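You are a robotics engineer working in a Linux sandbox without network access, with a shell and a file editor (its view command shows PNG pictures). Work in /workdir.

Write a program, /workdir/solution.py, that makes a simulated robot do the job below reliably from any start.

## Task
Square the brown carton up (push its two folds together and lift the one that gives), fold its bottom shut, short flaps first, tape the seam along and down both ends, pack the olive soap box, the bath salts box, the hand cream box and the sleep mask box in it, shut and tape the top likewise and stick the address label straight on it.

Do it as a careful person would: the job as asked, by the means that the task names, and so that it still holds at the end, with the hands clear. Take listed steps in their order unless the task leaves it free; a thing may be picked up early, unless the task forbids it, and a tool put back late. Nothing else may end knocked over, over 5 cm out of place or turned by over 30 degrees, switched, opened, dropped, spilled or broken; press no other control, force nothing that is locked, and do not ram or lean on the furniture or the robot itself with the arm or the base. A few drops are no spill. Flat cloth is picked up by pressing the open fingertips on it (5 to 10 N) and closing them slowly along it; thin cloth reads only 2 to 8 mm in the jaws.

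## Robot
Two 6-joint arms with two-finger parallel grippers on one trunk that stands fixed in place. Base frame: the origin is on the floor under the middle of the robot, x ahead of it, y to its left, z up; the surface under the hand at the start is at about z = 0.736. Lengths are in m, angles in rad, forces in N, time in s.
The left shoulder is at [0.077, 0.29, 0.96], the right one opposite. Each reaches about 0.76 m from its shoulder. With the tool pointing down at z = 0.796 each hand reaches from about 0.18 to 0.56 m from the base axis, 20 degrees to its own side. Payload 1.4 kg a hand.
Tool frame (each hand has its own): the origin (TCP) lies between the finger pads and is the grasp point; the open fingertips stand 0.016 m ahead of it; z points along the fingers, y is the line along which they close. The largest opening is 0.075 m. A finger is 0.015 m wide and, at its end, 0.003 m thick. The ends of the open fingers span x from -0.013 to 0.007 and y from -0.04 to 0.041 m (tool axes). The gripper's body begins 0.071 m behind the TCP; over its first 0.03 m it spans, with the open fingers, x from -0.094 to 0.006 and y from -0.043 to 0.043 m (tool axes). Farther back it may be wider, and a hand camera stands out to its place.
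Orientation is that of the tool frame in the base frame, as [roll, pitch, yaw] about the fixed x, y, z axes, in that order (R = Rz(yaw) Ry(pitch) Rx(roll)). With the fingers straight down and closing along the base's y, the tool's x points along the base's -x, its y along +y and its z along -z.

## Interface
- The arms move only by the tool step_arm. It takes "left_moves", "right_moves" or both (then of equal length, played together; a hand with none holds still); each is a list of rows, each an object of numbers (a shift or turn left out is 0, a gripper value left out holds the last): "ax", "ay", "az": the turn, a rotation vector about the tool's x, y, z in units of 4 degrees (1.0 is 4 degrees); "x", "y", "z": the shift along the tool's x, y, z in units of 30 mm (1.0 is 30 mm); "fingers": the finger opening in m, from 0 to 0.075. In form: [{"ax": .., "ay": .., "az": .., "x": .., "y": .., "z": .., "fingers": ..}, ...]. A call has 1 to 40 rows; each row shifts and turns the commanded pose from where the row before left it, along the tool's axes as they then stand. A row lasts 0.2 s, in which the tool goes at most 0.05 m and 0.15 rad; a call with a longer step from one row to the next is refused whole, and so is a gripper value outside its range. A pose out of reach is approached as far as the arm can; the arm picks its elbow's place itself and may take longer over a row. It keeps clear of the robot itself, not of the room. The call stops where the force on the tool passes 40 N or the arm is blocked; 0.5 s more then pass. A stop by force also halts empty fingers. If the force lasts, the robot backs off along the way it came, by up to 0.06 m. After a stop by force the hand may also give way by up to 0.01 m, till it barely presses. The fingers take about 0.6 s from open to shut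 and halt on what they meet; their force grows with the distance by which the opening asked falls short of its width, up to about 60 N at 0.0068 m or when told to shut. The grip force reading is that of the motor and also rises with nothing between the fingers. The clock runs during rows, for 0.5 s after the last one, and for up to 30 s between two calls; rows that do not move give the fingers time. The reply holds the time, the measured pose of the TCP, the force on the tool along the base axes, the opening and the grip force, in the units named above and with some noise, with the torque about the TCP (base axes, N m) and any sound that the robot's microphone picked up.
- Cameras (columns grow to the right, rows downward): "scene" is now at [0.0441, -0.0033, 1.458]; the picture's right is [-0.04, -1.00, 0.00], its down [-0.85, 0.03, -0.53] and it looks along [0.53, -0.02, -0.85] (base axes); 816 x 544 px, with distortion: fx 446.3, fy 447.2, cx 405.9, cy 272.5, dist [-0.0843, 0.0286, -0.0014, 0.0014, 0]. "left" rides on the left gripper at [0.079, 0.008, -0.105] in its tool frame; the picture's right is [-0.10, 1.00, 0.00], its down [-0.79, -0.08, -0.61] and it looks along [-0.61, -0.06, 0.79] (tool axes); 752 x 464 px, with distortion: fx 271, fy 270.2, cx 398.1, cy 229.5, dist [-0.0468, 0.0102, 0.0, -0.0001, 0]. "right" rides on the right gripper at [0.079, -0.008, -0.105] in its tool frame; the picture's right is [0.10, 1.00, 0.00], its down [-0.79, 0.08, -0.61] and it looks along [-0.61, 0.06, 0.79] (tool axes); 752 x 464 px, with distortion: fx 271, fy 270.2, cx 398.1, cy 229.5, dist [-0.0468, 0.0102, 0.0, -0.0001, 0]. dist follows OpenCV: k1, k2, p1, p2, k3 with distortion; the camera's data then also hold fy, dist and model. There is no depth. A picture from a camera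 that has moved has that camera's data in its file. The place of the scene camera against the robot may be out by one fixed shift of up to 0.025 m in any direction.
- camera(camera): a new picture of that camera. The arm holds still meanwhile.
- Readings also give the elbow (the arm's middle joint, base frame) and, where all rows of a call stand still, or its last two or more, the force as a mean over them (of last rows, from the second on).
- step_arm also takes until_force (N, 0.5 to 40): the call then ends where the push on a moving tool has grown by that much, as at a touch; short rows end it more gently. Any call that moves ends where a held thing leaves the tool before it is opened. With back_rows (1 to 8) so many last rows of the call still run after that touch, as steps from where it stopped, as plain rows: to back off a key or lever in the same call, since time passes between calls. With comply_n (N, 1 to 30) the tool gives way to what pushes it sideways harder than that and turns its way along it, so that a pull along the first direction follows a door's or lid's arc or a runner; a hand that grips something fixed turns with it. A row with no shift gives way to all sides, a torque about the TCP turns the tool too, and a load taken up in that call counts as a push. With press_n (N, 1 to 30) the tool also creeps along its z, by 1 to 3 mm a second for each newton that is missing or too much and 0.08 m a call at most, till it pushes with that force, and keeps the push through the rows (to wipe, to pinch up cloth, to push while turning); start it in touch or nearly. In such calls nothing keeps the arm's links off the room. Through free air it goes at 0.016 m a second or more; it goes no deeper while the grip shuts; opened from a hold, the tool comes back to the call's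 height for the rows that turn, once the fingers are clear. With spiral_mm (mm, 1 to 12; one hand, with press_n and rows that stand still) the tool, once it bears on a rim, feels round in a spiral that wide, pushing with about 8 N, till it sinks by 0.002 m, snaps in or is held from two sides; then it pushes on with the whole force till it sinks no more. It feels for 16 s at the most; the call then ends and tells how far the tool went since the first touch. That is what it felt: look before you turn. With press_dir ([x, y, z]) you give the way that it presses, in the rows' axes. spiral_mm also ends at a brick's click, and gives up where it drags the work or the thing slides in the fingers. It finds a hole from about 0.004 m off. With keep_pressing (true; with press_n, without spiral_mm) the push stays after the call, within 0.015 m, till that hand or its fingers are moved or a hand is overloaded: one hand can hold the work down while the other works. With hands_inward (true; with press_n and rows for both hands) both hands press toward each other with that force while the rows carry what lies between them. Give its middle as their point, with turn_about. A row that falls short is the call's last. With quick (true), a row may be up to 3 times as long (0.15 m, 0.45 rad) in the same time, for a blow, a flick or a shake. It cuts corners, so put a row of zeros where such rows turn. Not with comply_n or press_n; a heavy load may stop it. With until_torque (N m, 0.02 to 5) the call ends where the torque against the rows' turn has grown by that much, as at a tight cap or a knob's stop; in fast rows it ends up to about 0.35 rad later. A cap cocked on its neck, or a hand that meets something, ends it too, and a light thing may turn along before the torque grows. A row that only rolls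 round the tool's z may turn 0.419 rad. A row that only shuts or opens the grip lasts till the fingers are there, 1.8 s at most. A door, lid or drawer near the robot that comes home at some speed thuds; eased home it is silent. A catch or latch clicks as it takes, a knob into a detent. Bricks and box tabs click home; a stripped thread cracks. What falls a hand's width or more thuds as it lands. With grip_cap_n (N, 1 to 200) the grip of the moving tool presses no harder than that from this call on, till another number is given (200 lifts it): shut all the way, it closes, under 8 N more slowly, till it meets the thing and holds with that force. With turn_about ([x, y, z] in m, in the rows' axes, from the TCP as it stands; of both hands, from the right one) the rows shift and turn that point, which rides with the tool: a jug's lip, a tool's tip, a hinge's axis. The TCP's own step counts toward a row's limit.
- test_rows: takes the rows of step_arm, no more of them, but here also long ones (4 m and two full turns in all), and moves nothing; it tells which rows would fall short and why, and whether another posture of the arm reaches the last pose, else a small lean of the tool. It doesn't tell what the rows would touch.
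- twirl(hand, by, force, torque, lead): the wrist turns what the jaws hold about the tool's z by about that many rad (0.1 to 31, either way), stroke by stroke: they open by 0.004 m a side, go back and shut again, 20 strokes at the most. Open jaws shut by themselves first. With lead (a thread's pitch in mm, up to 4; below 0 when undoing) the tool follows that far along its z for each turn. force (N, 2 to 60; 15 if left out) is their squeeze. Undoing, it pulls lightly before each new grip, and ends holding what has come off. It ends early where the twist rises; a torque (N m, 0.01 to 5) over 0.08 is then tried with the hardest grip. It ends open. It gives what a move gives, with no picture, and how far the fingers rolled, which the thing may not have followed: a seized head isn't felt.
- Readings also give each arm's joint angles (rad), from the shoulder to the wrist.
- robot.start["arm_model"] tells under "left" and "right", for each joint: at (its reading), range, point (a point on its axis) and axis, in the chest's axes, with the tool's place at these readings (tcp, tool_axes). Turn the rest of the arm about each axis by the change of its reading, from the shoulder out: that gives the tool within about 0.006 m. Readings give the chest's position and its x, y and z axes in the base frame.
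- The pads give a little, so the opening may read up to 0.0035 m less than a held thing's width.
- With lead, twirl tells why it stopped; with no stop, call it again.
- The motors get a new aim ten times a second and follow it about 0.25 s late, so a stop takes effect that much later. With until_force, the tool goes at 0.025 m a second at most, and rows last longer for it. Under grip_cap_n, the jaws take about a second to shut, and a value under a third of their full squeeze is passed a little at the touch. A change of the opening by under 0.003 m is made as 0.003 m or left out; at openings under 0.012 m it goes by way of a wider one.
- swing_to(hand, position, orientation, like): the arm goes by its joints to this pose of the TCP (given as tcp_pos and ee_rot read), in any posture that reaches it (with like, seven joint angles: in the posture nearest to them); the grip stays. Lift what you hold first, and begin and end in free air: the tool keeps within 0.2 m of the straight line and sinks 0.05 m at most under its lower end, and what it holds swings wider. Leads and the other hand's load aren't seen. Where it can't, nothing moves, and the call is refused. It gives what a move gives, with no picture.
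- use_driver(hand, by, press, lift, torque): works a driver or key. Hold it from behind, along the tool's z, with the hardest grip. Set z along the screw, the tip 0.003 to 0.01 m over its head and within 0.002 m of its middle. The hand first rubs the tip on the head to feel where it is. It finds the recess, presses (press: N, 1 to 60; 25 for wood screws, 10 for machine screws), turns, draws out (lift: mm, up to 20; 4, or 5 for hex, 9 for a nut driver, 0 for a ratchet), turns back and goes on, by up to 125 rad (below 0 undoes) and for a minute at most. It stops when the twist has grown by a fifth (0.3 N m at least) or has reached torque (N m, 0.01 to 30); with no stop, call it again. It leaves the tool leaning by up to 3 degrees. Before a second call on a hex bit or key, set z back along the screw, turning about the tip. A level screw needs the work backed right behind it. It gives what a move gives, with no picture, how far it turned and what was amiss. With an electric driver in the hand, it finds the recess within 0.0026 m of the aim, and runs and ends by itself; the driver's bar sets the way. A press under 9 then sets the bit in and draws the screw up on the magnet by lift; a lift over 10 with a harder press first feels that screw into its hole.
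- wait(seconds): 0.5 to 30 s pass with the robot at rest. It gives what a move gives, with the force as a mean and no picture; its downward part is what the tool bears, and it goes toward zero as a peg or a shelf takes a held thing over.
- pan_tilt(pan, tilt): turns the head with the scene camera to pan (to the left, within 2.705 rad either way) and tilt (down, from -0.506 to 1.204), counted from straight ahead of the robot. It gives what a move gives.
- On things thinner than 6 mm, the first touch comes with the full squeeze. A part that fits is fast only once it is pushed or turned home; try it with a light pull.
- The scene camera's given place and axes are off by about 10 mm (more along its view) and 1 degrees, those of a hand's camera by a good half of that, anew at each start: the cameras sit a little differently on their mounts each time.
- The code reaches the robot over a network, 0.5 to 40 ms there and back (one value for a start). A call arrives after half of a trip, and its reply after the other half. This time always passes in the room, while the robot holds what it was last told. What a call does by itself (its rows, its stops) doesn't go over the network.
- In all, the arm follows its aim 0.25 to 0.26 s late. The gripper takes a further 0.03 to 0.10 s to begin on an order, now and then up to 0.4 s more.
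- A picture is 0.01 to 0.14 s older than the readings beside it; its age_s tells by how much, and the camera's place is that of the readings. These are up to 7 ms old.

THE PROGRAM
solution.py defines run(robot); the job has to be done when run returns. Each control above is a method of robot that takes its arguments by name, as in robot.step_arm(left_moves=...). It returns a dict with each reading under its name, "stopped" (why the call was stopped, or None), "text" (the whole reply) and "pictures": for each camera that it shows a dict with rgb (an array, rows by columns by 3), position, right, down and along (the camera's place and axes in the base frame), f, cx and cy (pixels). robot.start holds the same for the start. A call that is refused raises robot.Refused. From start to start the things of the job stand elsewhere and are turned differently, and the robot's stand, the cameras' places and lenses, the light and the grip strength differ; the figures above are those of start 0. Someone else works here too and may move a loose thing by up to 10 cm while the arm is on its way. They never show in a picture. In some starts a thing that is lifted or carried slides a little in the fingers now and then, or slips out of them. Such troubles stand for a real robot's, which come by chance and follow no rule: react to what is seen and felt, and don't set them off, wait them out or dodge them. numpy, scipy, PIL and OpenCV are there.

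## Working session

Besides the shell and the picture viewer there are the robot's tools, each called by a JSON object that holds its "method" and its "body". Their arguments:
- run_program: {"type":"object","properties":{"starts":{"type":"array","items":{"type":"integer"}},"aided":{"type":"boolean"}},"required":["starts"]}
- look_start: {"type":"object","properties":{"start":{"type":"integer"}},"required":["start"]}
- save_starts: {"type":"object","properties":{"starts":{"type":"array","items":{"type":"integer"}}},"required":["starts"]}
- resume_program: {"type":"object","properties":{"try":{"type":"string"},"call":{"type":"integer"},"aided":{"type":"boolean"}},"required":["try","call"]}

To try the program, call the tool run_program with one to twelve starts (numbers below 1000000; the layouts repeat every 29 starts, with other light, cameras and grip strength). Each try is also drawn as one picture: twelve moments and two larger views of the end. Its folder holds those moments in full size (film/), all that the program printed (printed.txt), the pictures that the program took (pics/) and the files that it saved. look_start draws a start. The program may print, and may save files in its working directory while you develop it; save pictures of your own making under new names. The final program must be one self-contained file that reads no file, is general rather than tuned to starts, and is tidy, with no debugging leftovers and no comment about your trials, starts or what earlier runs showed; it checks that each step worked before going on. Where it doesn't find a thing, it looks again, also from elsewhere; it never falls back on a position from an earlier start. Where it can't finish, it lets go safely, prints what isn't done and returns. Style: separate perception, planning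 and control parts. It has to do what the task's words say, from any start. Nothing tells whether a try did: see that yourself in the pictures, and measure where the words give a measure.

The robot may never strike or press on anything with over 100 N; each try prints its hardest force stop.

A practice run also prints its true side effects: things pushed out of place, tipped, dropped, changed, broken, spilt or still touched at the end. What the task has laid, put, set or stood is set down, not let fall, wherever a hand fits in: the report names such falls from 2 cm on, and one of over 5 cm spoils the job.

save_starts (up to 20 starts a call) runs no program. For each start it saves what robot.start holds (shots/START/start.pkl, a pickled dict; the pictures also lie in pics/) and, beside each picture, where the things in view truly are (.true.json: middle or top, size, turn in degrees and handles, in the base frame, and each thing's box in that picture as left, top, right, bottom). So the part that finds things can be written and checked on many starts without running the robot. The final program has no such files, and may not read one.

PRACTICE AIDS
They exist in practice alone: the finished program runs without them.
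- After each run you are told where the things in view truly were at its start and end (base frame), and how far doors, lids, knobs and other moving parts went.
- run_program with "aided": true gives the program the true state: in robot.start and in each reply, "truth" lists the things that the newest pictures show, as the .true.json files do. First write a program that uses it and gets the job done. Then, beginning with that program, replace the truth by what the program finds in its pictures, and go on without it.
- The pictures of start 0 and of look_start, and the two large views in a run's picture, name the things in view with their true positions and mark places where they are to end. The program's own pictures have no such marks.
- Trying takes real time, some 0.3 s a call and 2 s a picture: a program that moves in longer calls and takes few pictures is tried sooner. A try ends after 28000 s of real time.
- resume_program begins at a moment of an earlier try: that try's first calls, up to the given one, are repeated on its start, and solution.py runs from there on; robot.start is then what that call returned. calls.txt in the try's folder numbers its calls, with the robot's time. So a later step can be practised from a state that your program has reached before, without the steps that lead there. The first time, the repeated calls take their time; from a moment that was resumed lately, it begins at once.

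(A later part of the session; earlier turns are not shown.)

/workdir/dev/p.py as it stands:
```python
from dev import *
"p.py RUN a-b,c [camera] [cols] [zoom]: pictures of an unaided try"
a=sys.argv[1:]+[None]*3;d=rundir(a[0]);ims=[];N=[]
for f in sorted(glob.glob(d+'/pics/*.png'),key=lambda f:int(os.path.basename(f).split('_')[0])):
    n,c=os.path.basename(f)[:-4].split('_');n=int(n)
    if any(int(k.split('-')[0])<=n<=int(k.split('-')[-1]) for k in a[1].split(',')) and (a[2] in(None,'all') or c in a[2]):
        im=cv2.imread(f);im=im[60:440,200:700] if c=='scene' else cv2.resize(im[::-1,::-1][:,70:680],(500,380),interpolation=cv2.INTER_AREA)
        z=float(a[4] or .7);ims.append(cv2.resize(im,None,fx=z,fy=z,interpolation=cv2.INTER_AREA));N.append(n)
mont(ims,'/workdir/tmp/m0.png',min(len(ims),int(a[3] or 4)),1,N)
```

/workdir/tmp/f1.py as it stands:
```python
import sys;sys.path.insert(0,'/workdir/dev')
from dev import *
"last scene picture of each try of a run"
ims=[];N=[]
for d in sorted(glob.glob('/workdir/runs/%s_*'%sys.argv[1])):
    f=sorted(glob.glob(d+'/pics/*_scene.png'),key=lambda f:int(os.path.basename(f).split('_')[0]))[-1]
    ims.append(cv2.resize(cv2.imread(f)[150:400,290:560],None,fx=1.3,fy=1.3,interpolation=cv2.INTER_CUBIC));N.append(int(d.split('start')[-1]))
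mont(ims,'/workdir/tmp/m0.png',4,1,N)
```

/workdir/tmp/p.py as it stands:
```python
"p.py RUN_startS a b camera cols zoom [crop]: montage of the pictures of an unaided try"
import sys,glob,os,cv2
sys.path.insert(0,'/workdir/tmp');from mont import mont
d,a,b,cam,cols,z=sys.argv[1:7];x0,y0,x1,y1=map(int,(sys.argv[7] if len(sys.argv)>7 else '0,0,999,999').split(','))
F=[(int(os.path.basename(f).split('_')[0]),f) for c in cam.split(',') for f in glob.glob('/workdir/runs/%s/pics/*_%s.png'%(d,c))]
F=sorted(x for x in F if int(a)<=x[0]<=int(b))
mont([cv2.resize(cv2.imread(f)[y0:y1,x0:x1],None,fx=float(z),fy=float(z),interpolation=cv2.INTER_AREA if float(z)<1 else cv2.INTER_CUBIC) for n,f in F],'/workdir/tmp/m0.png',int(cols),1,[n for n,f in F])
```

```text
truly, at the start (base frame, m): olive soap box middle [0.58, 0.342, 0.748], turned 14.0 degrees; brown carton inside top [0.494, -0.031, 0.816], turned -110.0 degrees; bath salts box middle [0.526, 0.207, 0.753], turned -145.0 degrees; hand cream box middle [0.39, 0.181, 0.748], turned -176.0 degrees; sleep mask box middle [0.374, 0.308, 0.745], turned -165.0 degrees; address label middle [0.639, 0.233, 0.807], turned -103.0 degrees; brown carton back bottom flap middle [0.395, -0.165, 0.744], turned to 0.0 degrees (shut 90.0, open 0.0); brown carton right bottom flap middle [0.388, -0.195, 0.737], turned to -0.0 degrees (shut 90.0, open 0.0); brown carton front bottom flap middle [0.45, -0.015, 0.734], turned to 0.0 degrees (shut 90.0, open 0.0); brown carton left bottom flap middle [0.464, 0.012, 0.741], turned to 0.0 degrees (shut 90.0, open 0.0); brown carton back wall middle [0.481, -0.197, 0.744], turned to 178.0 degrees (shut 90.0, open 0.0); brown carton left wall middle [0.546, -0.018, 0.741], turned to 2.0 degrees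 (shut 90.0, open 0.0); twine spool middle [0.443, 0.446, 0.774], turned -85.0 degrees; brown carton back top flap middle [0.567, -0.228, 0.744], turned to 0.0 degrees (shut 90.0, open 0.0); brown carton front top flap middle [0.621, -0.077, 0.734], turned to 0.0 degrees (shut 90.0, open 0.0); brown carton left top flap middle [0.628, -0.048, 0.741], turned to 0.0 degrees (shut 90.0, open 0.0)
truly, at the end (base frame, m): brown carton middle [0.485, -0.133, 0.785], turned -60.0 degrees; address label middle [0.388, -0.191, 0.837], turned -148.0 degrees; brown carton right top flap middle [0.45, -0.236, 0.831], turned to 90.0 degrees (shut 90.0, open 0.0); note pad middle [0.52, -0.621, 0.738], turned -93.0 degrees; brown carton right wall middle [0.47, -0.272, 0.785], turned to 89.7 degrees (shut 90.0, open 0.0); brown carton back top flap middle [0.379, -0.195, 0.835], turned to 90.3 degrees (shut 90.0, open 0.0); brown carton back wall middle [0.344, -0.215, 0.785], turned to 90.3 degrees (shut 90.0, open 0.0); red tape gun middle [0.608, -0.39, 0.761], turned 27.0 degrees; brown carton front top flap middle [0.45, -0.154, 0.835], turned to 90.2 degrees (shut 90.0, open 0.0)
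truly, parts that move: brown carton back bottom flap turns from 90 (shut) to 0 (open) degrees: 0 at the start, -1.4 to 90.3 on the way, 90 at the end; brown carton right bottom flap turns from 90 (shut) to 0 (open) degrees: -0 at the start, -5.6 to 133.4 on the way, 89.7 at the end; brown carton front bottom flap turns from 90 (shut) to 0 (open) degrees: 0 at the start, -2.9 to 90.3 on the way, 90 at the end; brown carton left bottom flap turns from 90 (shut) to 0 (open) degrees: 0 at the start, -35.7 to 131.4 on the way, 89.7 at the end; brown carton back wall turns from 90 (shut) to 0 (open) degrees: 178 at the start, 46.4 to 178 on the way, 90.3 at the end; brown carton left wall turns from 90 (shut) to 0 (open) degrees: 2 at the start, 2 to 133.6 on the way, 89.7 at the end; brown carton back top flap turns from 90 (shut) to 0 (open) degrees: 0 at the start, -2 to 90.3 on the way, 90.3 at the end; brown carton front top flap turns from 90 (shut) to 0 (open) degrees: 0 at the start, -2.8 to 90.3 on the way, 90.2 at the end
All done.

start 341: the program ran to its end; ended at 1193 s after 648 calls; force stops 0; side effects: none; picture: runs/134_start341/film.png
truly, at the start (base frame, m): brown carton middle [0.45, -0.094, 0.739], turned -75.0 degrees; olive soap box middle [0.315, 0.115, 0.753], turned 32.0 degrees; brown carton inside top [0.407, -0.105, 0.821], turned -75.0 degrees; bath salts box middle [0.292, 0.351, 0.759], turned -117.0 degrees; hand cream box middle [0.513, 0.104, 0.753], turned -115.0 degrees; sleep mask box middle [0.419, 0.294, 0.751], turned -97.0 degrees; address label middle [0.609, 0.174, 0.812], turned -98.0 degrees; brown carton left bottom flap middle [0.357, -0.087, 0.746], turned to 0.0 degrees (shut 90.0, open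 0.0); brown carton front bottom flap middle [0.361, -0.117, 0.739], turned to 0.0 degrees (shut 90.0, open 0.0); twine spool middle [0.409, 0.414, 0.779], turned -87.0 degrees; brown carton left wall middle [0.442, -0.065, 0.746], turned to 2.0 degrees (shut 90.0, open 0.0); label feeder middle [0.634, 0.17, 0.775], turned -98.0 degrees; brown carton back bottom flap middle [0.402, -0.272, 0.749], turned to 0.0 degrees (shut 90.0, open 0.0); brown carton left top flap middle [0.527, -0.043, 0.746], turned to 0.0 degrees (shut 90.0, open 0.0); brown carton front top flap middle [0.538, -0.071, 0.739], turned to 0.0 degrees (shut 90.0, open 0.0); brown carton back wall middle [0.491, -0.249, 0.749], turned to 178.0 degrees (shut 90.0, open 0.0)
truly, at the end (base frame, m): brown carton middle [0.49, -0.092, 0.79], turned -57.0 degrees; address label middle [0.396, -0.15, 0.842], turned -146.0 degrees; note pad middle [0.449, -0.655, 0.743], turned -95.0 degrees; red tape gun middle [0.548, -0.407, 0.766], turned 2.0 degrees; brown carton right top flap middle [0.46, -0.197, 0.836], turned to 90.0 degrees (shut 90.0, open 0.0); brown carton right wall middle [0.482, -0.231, 0.79], turned to 89.3 degrees (shut 90.0, open 0.0); brown carton back top flap middle [0.387, -0.159, 0.84], turned to 90.2 degrees (shut 90.0, open 0.0); brown carton back wall middle [0.353, -0.181, 0.79], turned to 90.7 degrees (shut 90.0, open 0.0); toilet roll middle [0.679, -0.654, 0.787], turned -57.0 degrees
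truly, parts that move: brown carton left bottom flap turns from 90 (shut) to 0 (open) degrees: 0 at the start, -42.6 to 133.2 on the way, 89.7 at the end; brown carton front bottom flap turns from 90 (shut) to 0 (open) degrees: 0 at the start, -3.4 to 90.3 on the way, 90 at the end; brown carton left wall turns from 90 (shut) to 0 (open) degrees: 2 at the start, 2 to 135 on the way, 89.3 at the end; brown carton back bottom flap turns from 90 (shut) to 0 (open) degrees: 0 at the start, -1.4 to 90.3 on the way, 90 at the end; brown carton left top flap turns from 90 (shut) to 0 (open) degrees: 0 at the start, -2.9 to 126.4 on the way, 90 at the end; brown carton front top flap turns from 90 (shut) to 0 (open) degrees: 0 at the start, 0 to 90.3 on the way, 90.2 at the end; brown carton back wall turns from 90 (shut) to 0 (open) degrees: 178 at the start, 45 to 178 on the way, 90.7 at the end; brown carton back top flap turns from 90 (shut) to 0 (open) degrees: 0 at the start, -2.9 to 90.3 on the way, 90.2 at the end
All done.

start 342: the program ran to its end; ended at 1541 s after 846 calls; force stops 0; side effects: none; picture: runs/134_start342/film.png
truly, at the start (base frame, m): brown carton middle [0.419, -0.157, 0.746], turned -96.0 degrees; olive soap box middle [0.578, 0.234, 0.76], turned -174.0 degrees; brown carton inside top [0.374, -0.152, 0.828], turned -96.0 degrees; bath salts box middle [0.369, 0.178, 0.765], turned -139.0 degrees; hand cream box middle [0.48, 0.078, 0.76], turned -77.0 degrees; sleep mask box middle [0.472, 0.208, 0.758], turned -81.0 degrees; address label middle [0.614, 0.079, 0.819], turned -89.0 degrees; brown carton left bottom flap middle [0.335, -0.117, 0.753], turned to 0.0 degrees (shut 90.0, open 0.0); brown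 carton front bottom flap middle [0.328, -0.147, 0.746], turned to 0.0 degrees (shut 90.0, open 0.0); brown carton left wall middle [0.422, -0.127, 0.753], turned to 2.0 degrees (shut 90.0, open 0.0); brown carton back bottom flap middle [0.31, -0.306, 0.756], turned to 0.0 degrees (shut 90.0, open 0.0); brown carton left top flap middle [0.509, -0.137, 0.753], turned to 0.0 degrees (shut 90.0, open 0.0); brown carton front top flap middle [0.509, -0.167, 0.746], turned to 0.0 degrees (shut 90.0, open 0.0); twine spool middle [0.484, 0.337, 0.788], turned -92.0 degrees; brown carton back wall middle [0.401, -0.316, 0.756], turned to 178.0 degrees (shut 90.0, open 0.0); brown carton back top flap middle [0.492, -0.326, 0.756], turned to 0.0 degrees (shut 90.0, open 0.0)
truly, at the end (base frame, m): brown carton middle [0.486, -0.118, 0.797], turned -56.0 degrees; address label middle [0.395, -0.184, 0.849], turned -147.0 degrees; red tape gun middle [0.538, -0.46, 0.773], turned -3.0 degrees; brown carton right top flap middle [0.458, -0.224, 0.843], turned to 90.0 degrees (shut 90.0, open 0.0); brown carton back top flap middle [0.385, -0.188, 0.847], turned to 90.3 degrees (shut 90.0, open 0.0); brown carton right wall middle [0.481, -0.258, 0.797], turned to 89.1 degrees (shut 90.0, open 0.0); note pad middle [0.431, -0.731, 0.75], turned -100.0 degrees; brown carton back wall middle [0.351, -0.211, 0.797], turned to 90.9 degrees (shut 90.0, open 0.0); brown carton front top flap middle [0.452, -0.141, 0.847], turned to 90.2 degrees (shut 90.0, open 0.0)
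truly, parts that move: brown carton left bottom flap turns from 90 (shut) to 0 (open) degrees: 0 at the start, -43.1 to 131.4 on the way, 89.7 at the end; brown carton front bottom flap turns from 90 (shut) to 0 (open) degrees: 0 at the start, -3.6 to 90.3 on the way, 90 at the end; brown carton left wall turns from 90 (shut) to 0 (open) degrees: 2 at the start, 2 to 131.9 on the way, 89.1 at the end; brown carton back bottom flap turns from 90 (shut) to 0 (open) degrees: 0 at the start, -1.8 to 90.3 on the way, 90 at the end; brown carton left top flap turns from 90 (shut) to 0 (open) degrees: 0 at the start, -1.5 to 128.4 on the way, 90 at the end; brown carton front top flap turns from 90 (shut) to 0 (open) degrees: 0 at the start, -2 to 90.3 on the way, 90.2 at the end; brown carton back wall turns from 90 (shut) to 0 (open) degrees: 178 at the start, 48.1 to 178 on the way, 90.9 at the end; brown carton back top flap turns from 90 (shut) to 0 (open) degrees: 0 at the start, -3.1 to 90.3 on the way, 90.3 at the end
Trouble with packing the olive soap box: the olive soap box is not where it was.
Trouble with packing the olive soap box: the arms have no room for it.
Trouble with packing the olive soap box: the work has moved out of reach.
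Trouble with packing the olive soap box: the work has moved out of reach.
All done.

start 343: the program ran to its end; ended at 1356 s after 740 calls; force stops 0; side effects: none; picture: runs/134_start343/film.png
truly, at the start (base frame, m): brown carton middle [0.478, -0.053, 0.74], turned -90.0 degrees; olive soap box middle [0.36, 0.19, 0.752], turned -108.0 degrees; brown carton inside top [0.433, -0.053, 0.821], turned -90.0 degrees; bath salts box middle [0.41, 0.337, 0.757], turned -178.0 degrees; hand cream box middle [0.483, 0.135, 0.752], turned -180.0 degrees; sleep mask box middle [0.51, 0.29, 0.75], turned -109.0 degrees; address label middle [0.593, 0.157, 0.813], turned -90.0 degrees; brown carton front bottom flap middle [0.386, -0.053, 0.74], turned to 0.0 degrees (shut 90.0, open 0.0); brown carton left bottom flap middle [0.39, -0.023, 0.746], turned to 0.0 degrees (shut 90.0, open 0.0); brown carton back bottom flap middle [0.386, -0.213, 0.749], turned to 0.0 degrees (shut 90.0, open 0.0); brown carton left wall middle [0.478, -0.023, 0.746], turned to 2.0 degrees (shut 90.0, open 0.0); twine spool middle [0.459, 0.407, 0.784], turned -90.0 degrees; brown carton back wall middle [0.477, -0.213, 0.749], turned to 178.0 degrees (shut 90.0, open 0.0); brown carton left top flap middle [0.565, -0.023, 0.746], turned to 0.0 degrees (shut 90.0, open 0.0); brown carton front top flap middle [0.569, -0.053, 0.74], turned to 0.0 degrees (shut 90.0, open 0.0); brown carton back top flap middle [0.569, -0.213, 0.749], turned to 0.0 degrees (shut 90.0, open 0.0)
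truly, at the end (base frame, m): brown carton middle [0.513, -0.169, 0.79], turned -76.0 degrees; address label middle [0.398, -0.204, 0.843], turned -166.0 degrees; red tape gun middle [0.502, -0.437, 0.767], turned 4.0 degrees; brown carton right top flap middle [0.45, -0.259, 0.837], turned to 90.0 degrees (shut 90.0, open 0.0); brown carton right wall middle [0.46, -0.298, 0.79], turned to 89.2 degrees (shut 90.0, open 0.0); note pad middle [0.447, -0.663, 0.744], turned -98.0 degrees; brown carton back top flap middle [0.394, -0.2, 0.841], turned to 90.3 degrees (shut 90.0, open 0.0); brown carton back wall middle [0.354, -0.21, 0.79], turned to 90.8 degrees (shut 90.0, open 0.0); brown carton front top flap middle [0.473, -0.179, 0.841], turned to 90.2 degrees (shut 90.0, open 0.0); brown carton left top flap middle [0.417, -0.12, 0.837], turned to 90.0 degrees (shut 90.0, open 0.0); toilet roll middle [0.676, -0.674, 0.786], turned -60.0 degrees
truly, parts that move: brown carton front bottom flap turns from 90 (shut) to 0 (open) degrees: 0 at the start, -3.4 to 90.3 on the way, 89.9 at the end; brown carton left bottom flap turns from 90 (shut) to 0 (open) degrees: 0 at the start, -39.8 to 132.3 on the way, 89.7 at the end; brown carton back bottom flap turns from 90 (shut) to 0 (open) degrees: 0 at the start, -1.4 to 90.3 on the way, 90 at the end; brown carton left wall turns from 90 (shut) to 0 (open) degrees: 2 at the start, 2 to 133.8 on the way, 89.2 at the end; brown carton back wall turns from 90 (shut) to 0 (open) degrees: 178 at the start, 46.2 to 178 on the way, 90.8 at the end; brown carton left top flap turns from 90 (shut) to 0 (open) degrees: 0 at the start, -0.4 to 129 on the way, 90 at the end; brown carton front top flap turns from 90 (shut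) to 0 (open) degrees: 0 at the start, -2.9 to 90.3 on the way, 90.2 at the end; brown carton back top flap turns from 90 (shut) to 0 (open) degrees: 0 at the start, -2.5 to 90.3 on the way, 90.3 at the end
All done.

start 344: the program ran to its end; ended at 1474 s after 827 calls; force stops 0; side effects: none; picture: runs/134_start344/film.png
truly, at the start (base frame, m): brown carton middle [0.487, -0.22, 0.74], turned -94.0 degrees; olive soap box middle [0.563, 0.197, 0.753], turned 105.0 degrees; brown carton inside top [0.443, -0.217, 0.822], turned -94.0 degrees; bath salts box middle [0.373, 0.178, 0.757], turned 139.0 degrees; hand cream box middle [0.371, -0.016, 0.753], turned 111.0 degrees; sleep mask box middle [0.491, 0.033, 0.751], turned -90.0 degrees; address label middle [0.591, 0.002, 0.814], turned -100.0 degrees; brown carton left bottom flap middle [0.402, -0.184, 0.747], turned to 0.0 degrees (shut 90.0, open 0.0); brown carton front bottom flap middle [0.396, -0.214, 0.74], turned to 0.0 degrees (shut 90.0, open 0.0); brown carton left wall middle [0.489, -0.19, 0.747], turned to 2.0 degrees (shut 90.0, open 0.0); brown carton back bottom flap middle [0.386, -0.374, 0.75], turned to 0.0 degrees (shut 90.0, open 0.0); twine spool middle [0.478, 0.276, 0.783], turned -93.0 degrees; brown carton back wall middle [0.477, -0.379, 0.75], turned to 178.0 degrees (shut 90.0, open 0.0); brown carton left top flap middle [0.576, -0.195, 0.747], turned to 0.0 degrees (shut 90.0, open 0.0); brown carton front top flap middle [0.578, -0.226, 0.74], turned to 0.0 degrees (shut 90.0, open 0.0); brown carton back top flap middle [0.568, -0.385, 0.75], turned to 0.0 degrees (shut 90.0, open 0.0)
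truly, at the end (base frame, m): brown carton middle [0.468, -0.201, 0.791], turned -81.0 degrees; address label middle [0.354, -0.219, 0.844], turned -171.0 degrees; brown carton right top flap middle [0.398, -0.286, 0.838], turned to 90.0 degrees (shut 90.0, open 0.0); brown carton right wall middle [0.405, -0.326, 0.791], turned to 89.2 degrees (shut 90.0, open 0.0); red tape gun middle [0.49, -0.59, 0.768], turned -10.0 degrees; brown carton back top flap middle [0.347, -0.223, 0.841], turned to 90.2 degrees (shut 90.0, open 0.0); brown carton front top flap middle [0.428, -0.208, 0.841], turned to 90.2 degrees (shut 90.0, open 0.0); brown carton back wall middle [0.307, -0.229, 0.791], turned to 90.8 degrees (shut 90.0, open 0.0); note pad middle [0.405, -0.791, 0.745], turned -101.0 degrees; brown carton left top flap middle [0.376, -0.145, 0.838], turned to 90.0 degrees (shut 90.0, open 0.0); twine spool middle [0.478, 0.276, 0.783], turned -93.0 degrees
truly, parts that move: brown carton left bottom flap turns from 90 (shut) to 0 (open) degrees: 0 at the start, -42.4 to 126.6 on the way, 89.7 at the end; brown carton front bottom flap turns from 90 (shut) to 0 (open) degrees: 0 at the start, -2.9 to 90.3 on the way, 90 at the end; brown carton left wall turns from 90 (shut) to 0 (open) degrees: 2 at the start, 2 to 131.6 on the way, 89.2 at the end; brown carton back bottom flap turns from 90 (shut) to 0 (open) degrees: 0 at the start, -7.4 to 90.3 on the way, 90 at the end; brown carton back wall turns from 90 (shut) to 0 (open) degrees: 178 at the start, 48.4 to 178 on the way, 90.8 at the end; brown carton left top flap turns from 90 (shut) to 0 (open) degrees: 0 at the start, -1.4 to 126.7 on the way, 90 at the end; brown carton front top flap turns from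 90 (shut) to 0 (open) degrees: 0 at the start, -0.7 to 90.3 on the way, 90.2 at the end; brown carton back top flap turns from 90 (shut) to 0 (open) degrees: 0 at the start, -2.7 to 90.3 on the way, 90.2 at the end
Trouble with packing the olive soap box: an arm was stopped: stopped in row 5 (left hand): the held thing left the tool; the commanded pose is now the measured one.
All done.

start 506: the program ran to its end; ended at 1318 s after 737 calls; force stops 0; side effects: none; picture: runs/134_start506/film.png
truly, at the start (base frame, m): brown carton middle [0.348, -0.061, 0.733], turned -70.0 degrees; olive soap box middle [0.383, 0.144, 0.748], turned -74.0 degrees; brown carton inside top [0.306, -0.076, 0.815], turned -70.0 degrees; bath salts box middle [0.277, 0.344, 0.753], turned 62.0 degrees; hand cream box middle [0.469, 0.34, 0.748], turned -50.0 degrees; sleep mask box middle [0.365, 0.244, 0.745], turned -2.0 degrees; address label middle [0.563, 0.17, 0.807], turned -78.0 degrees; brown carton left bottom flap middle [0.255, -0.063, 0.74], turned to 0.0 degrees (shut 90.0, open 0.0); brown carton left wall middle [0.337, -0.033, 0.74], turned to 2.0 degrees (shut 90.0, open 0.0); brown carton front bottom flap middle [0.262, -0.093, 0.733], turned to 0.0 degrees (shut 90.0, open 0.0); brown carton left top flap middle [0.419, -0.002, 0.74], turned to 0.0 degrees (shut 90.0, open 0.0); brown carton front top flap middle [0.434, -0.029, 0.733], turned to 0.0 degrees (shut 90.0, open 0.0); twine spool middle [0.366, 0.418, 0.776], turned -85.0 degrees; brown carton back bottom flap middle [0.318, -0.242, 0.743], turned to 0.0 degrees (shut 90.0, open 0.0); brown carton back wall middle [0.403, -0.211, 0.743], turned to 178.0 degrees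 (shut 90.0, open 0.0); brown carton back top flap middle [0.489, -0.179, 0.743], turned to 0.0 degrees (shut 90.0, open 0.0)
truly, at the end (base frame, m): brown carton middle [0.485, -0.122, 0.784], turned -59.0 degrees; address label middle [0.388, -0.183, 0.836], turned -147.0 degrees; red tape gun middle [0.506, -0.433, 0.76], turned -1.0 degrees; note pad middle [0.456, -0.649, 0.737], turned -93.0 degrees; brown carton right top flap middle [0.451, -0.226, 0.831], turned to 90.0 degrees (shut 90.0, open 0.0); brown carton right wall middle [0.472, -0.261, 0.784], turned to 89.2 degrees (shut 90.0, open 0.0); brown carton back top flap middle [0.38, -0.187, 0.834], turned to 90.2 degrees (shut 90.0, open 0.0); brown carton back wall middle [0.345, -0.207, 0.784], turned to 90.8 degrees (shut 90.0, open 0.0); brown carton front top flap middle [0.45, -0.143, 0.834], turned to 90.2 degrees (shut 90.0, open 0.0)
truly, parts that move: brown carton left bottom flap turns from 90 (shut) to 0 (open) degrees: 0 at the start, -40.9 to 131.2 on the way, 89.7 at the end; brown carton left wall turns from 90 (shut) to 0 (open) degrees: 2 at the start, 2 to 135 on the way, 89.2 at the end; brown carton front bottom flap turns from 90 (shut) to 0 (open) degrees: 0 at the start, -2.9 to 90.3 on the way, 90 at the end; brown carton left top flap turns from 90 (shut) to 0 (open) degrees: 0 at the start, -2.1 to 132.2 on the way, 90 at the end; brown carton front top flap turns from 90 (shut) to 0 (open) degrees: 0 at the start, -2.9 to 90.3 on the way, 90.2 at the end; brown carton back bottom flap turns from 90 (shut) to 0 (open) degrees: 0 at the start, -0.9 to 90.3 on the way, 90 at the end; brown carton back wall turns from 90 (shut) to 0 (open) degrees: 178 at the start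, 45 to 178 on the way, 90.8 at the end; brown carton back top flap turns from 90 (shut) to 0 (open) degrees: 0 at the start, -2.7 to 90.3 on the way, 90.2 at the end
All done.
```

```bash
cd /workdir; rm -f tmp/m0.png; python3 tmp/f1.py 134; sync
```

```text
(no output)
```

View /workdir/tmp/m0.png

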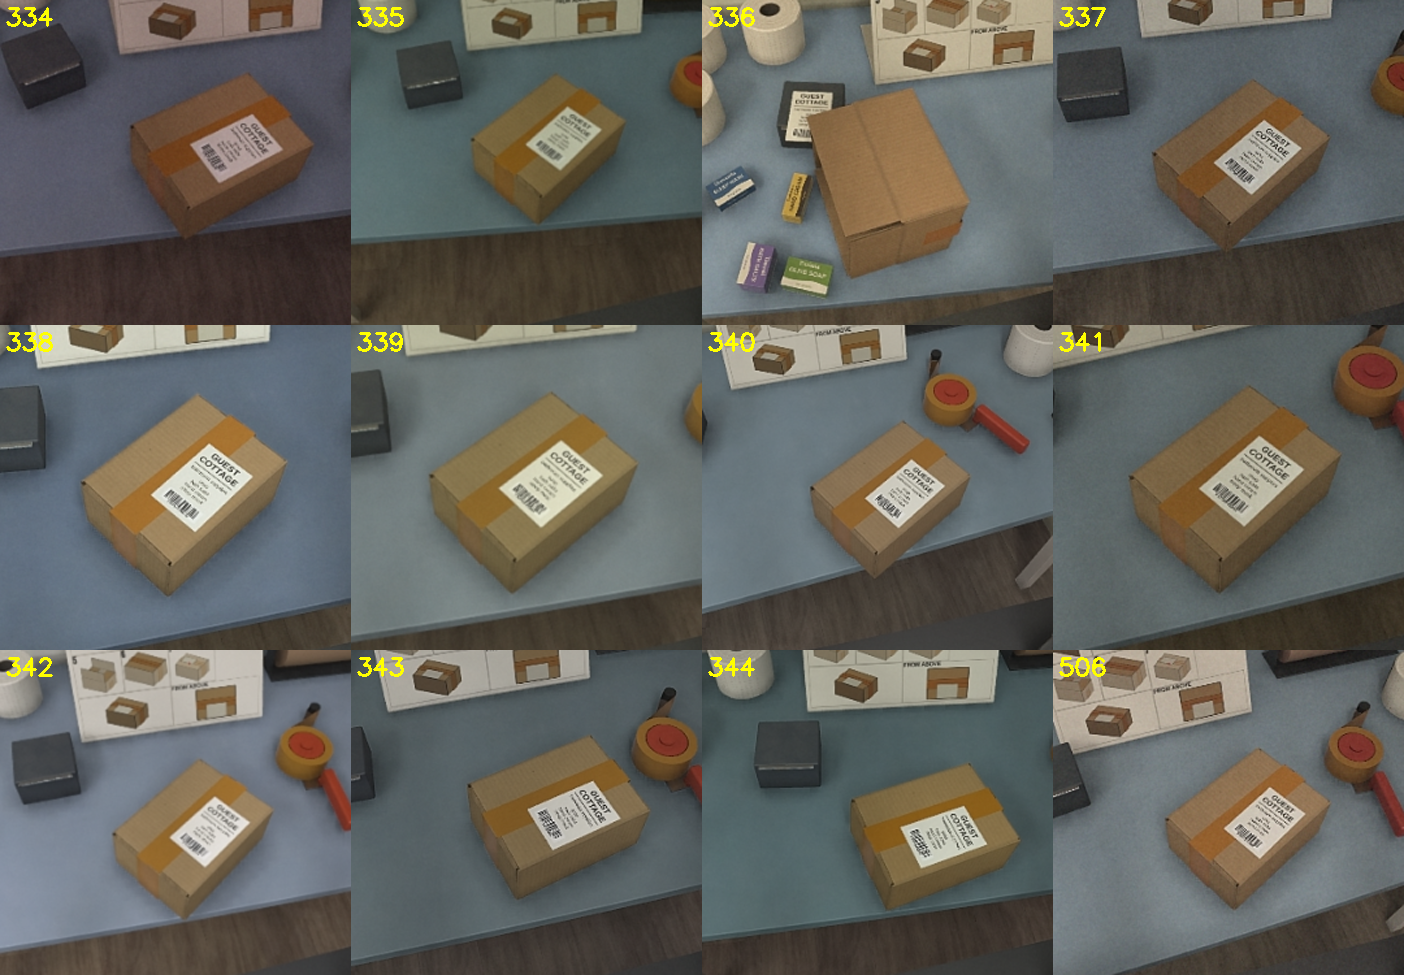

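```bash
cd /workdir; cmp solution.py keep/solution_134.py && echo same; ls runs/134_start336 | head; cat runs/134_start336/printed.txt | head -60; ls runs/134_start336/pics | grep png | wc -l; wc -l solution.py; ls src
```

```text
same
calls.txt
film
film.png
pics
printed.txt
solution.py
Trouble with turning the carton over: the carton is not to be seen.
Trouble with turning the carton over: the carton is not to be seen.
Trouble with turning the carton over: the carton is not to be seen.
Trouble with turning the carton over: the carton is not to be seen.
Trouble with packing the olive soap box: the carton is not to be seen.
Trouble with packing the olive soap box: the right hand has missed its grip.
Trouble with packing the olive soap box: there is no room for it.
Trouble with packing the olive soap box: there is no room for it.
Trouble with packing the olive soap box: there is no room for it.
Trouble with packing the olive soap box: there is no room for it.
Trouble with packing the olive soap box: there is no room for it.
Trouble with packing the olive soap box: there is no room for it.
Not done: packing the olive soap box, packing the bath salts box, packing the hand cream box, packing the sleep mask box, shutting and taping the top, sticking the label on.
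350
3258 solution.py
00_base.py
05_things.py
10_control.py
20_pictures.py
30_calib.py
35_outlines.py
40_carton.py
45_senses.py
50_plan.py
55_rehearse.py
60_moves.py
70_perform.py
80_job.py
```

View /workdir/runs/134_start336/film.png

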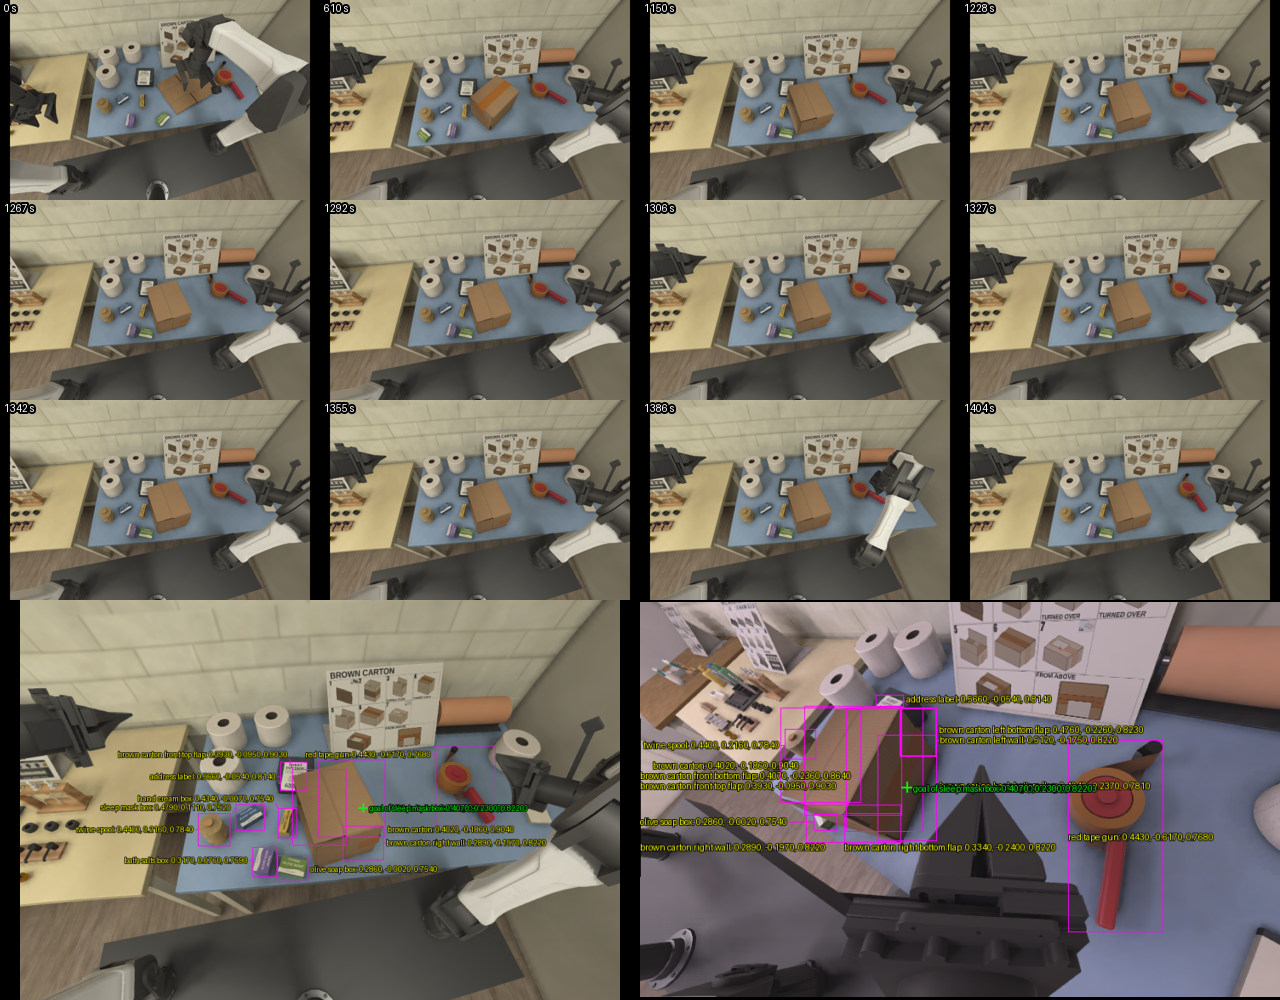

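```bash
cd /workdir; cat tmp/p.py; ls runs/134_start336/pics | grep scene.png | tr '\n' ' '; wc -l runs/134_start336/calls.txt; head -5 runs/134_start336/calls.txt
```

```text
000_scene.png 006_scene.png 064_scene.png 070_scene.png 091_scene.png 099_scene.png 120_scene.png 128_scene.png 154_scene.png 161_scene.png 173_scene.png 197_scene.png 203_scene.png 215_scene.png 223_scene.png 239_scene.png 245_scene.png 265_scene.png 282_scene.png 288_scene.png 298_scene.png 302_scene.png 306_scene.png 346_scene.png 349_scene.png 356_scene.png 371_scene.png 377_scene.png 390_scene.png 397_scene.png 410_scene.png 418_scene.png 425_scene.png 427_scene.png 435_scene.png 442_scene.png 444_scene.png 452_scene.png 459_scene.png 461_scene.png 469_scene.png 476_scene.png 478_scene.png 486_scene.png 493_scene.png 495_scene.png 498_scene.png 501_scene.png 504_scene.png 507_scene.png 510_scene.png 516_scene.png 533_scene.png 538_scene.png 547_scene.png 558_scene.png 561_scene.png 564_scene.png 567_scene.png 570_scene.png 573_scene.png 576_scene.png 584_scene.png 588_scene.png 600_scene.png 603_scene.png 606_scene.png 609_scene.png 612_scene.png 615_scene.png 618_scene.png 626_scene.png 628_scene.png 631_scene.png 634_scene.png 637_scene.png 640_scene.png 643_scene.png 646_scene.png 654_scene.png 656_scene.png 659_scene.png 662_scene.png 665_scene.png 668_scene.png 671_scene.png 674_scene.png 682_scene.png 684_scene.png 687_scene.png 690_scene.png 693_scene.png 696_scene.png 699_scene.png 702_scene.png 710_scene.png 712_scene.png 715_scene.png 718_scene.png 721_scene.png 724_scene.png 727_scene.png 730_scene.png 738_scene.png 740_scene.png 743_scene.png 746_scene.png 749_scene.png 752_scene.png 755_scene.png 758_scene.png 766_scene.png 771_scene.png 782_scene.png 751 runs/134_start336/calls.txt
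1 0.8 s swing_to
2 1.5 s swing_to
3 4.3 s step_arm
4 5.4 s pan_tilt
5 5.4 s cameracat: tmp/p.py: No such file or directory
```

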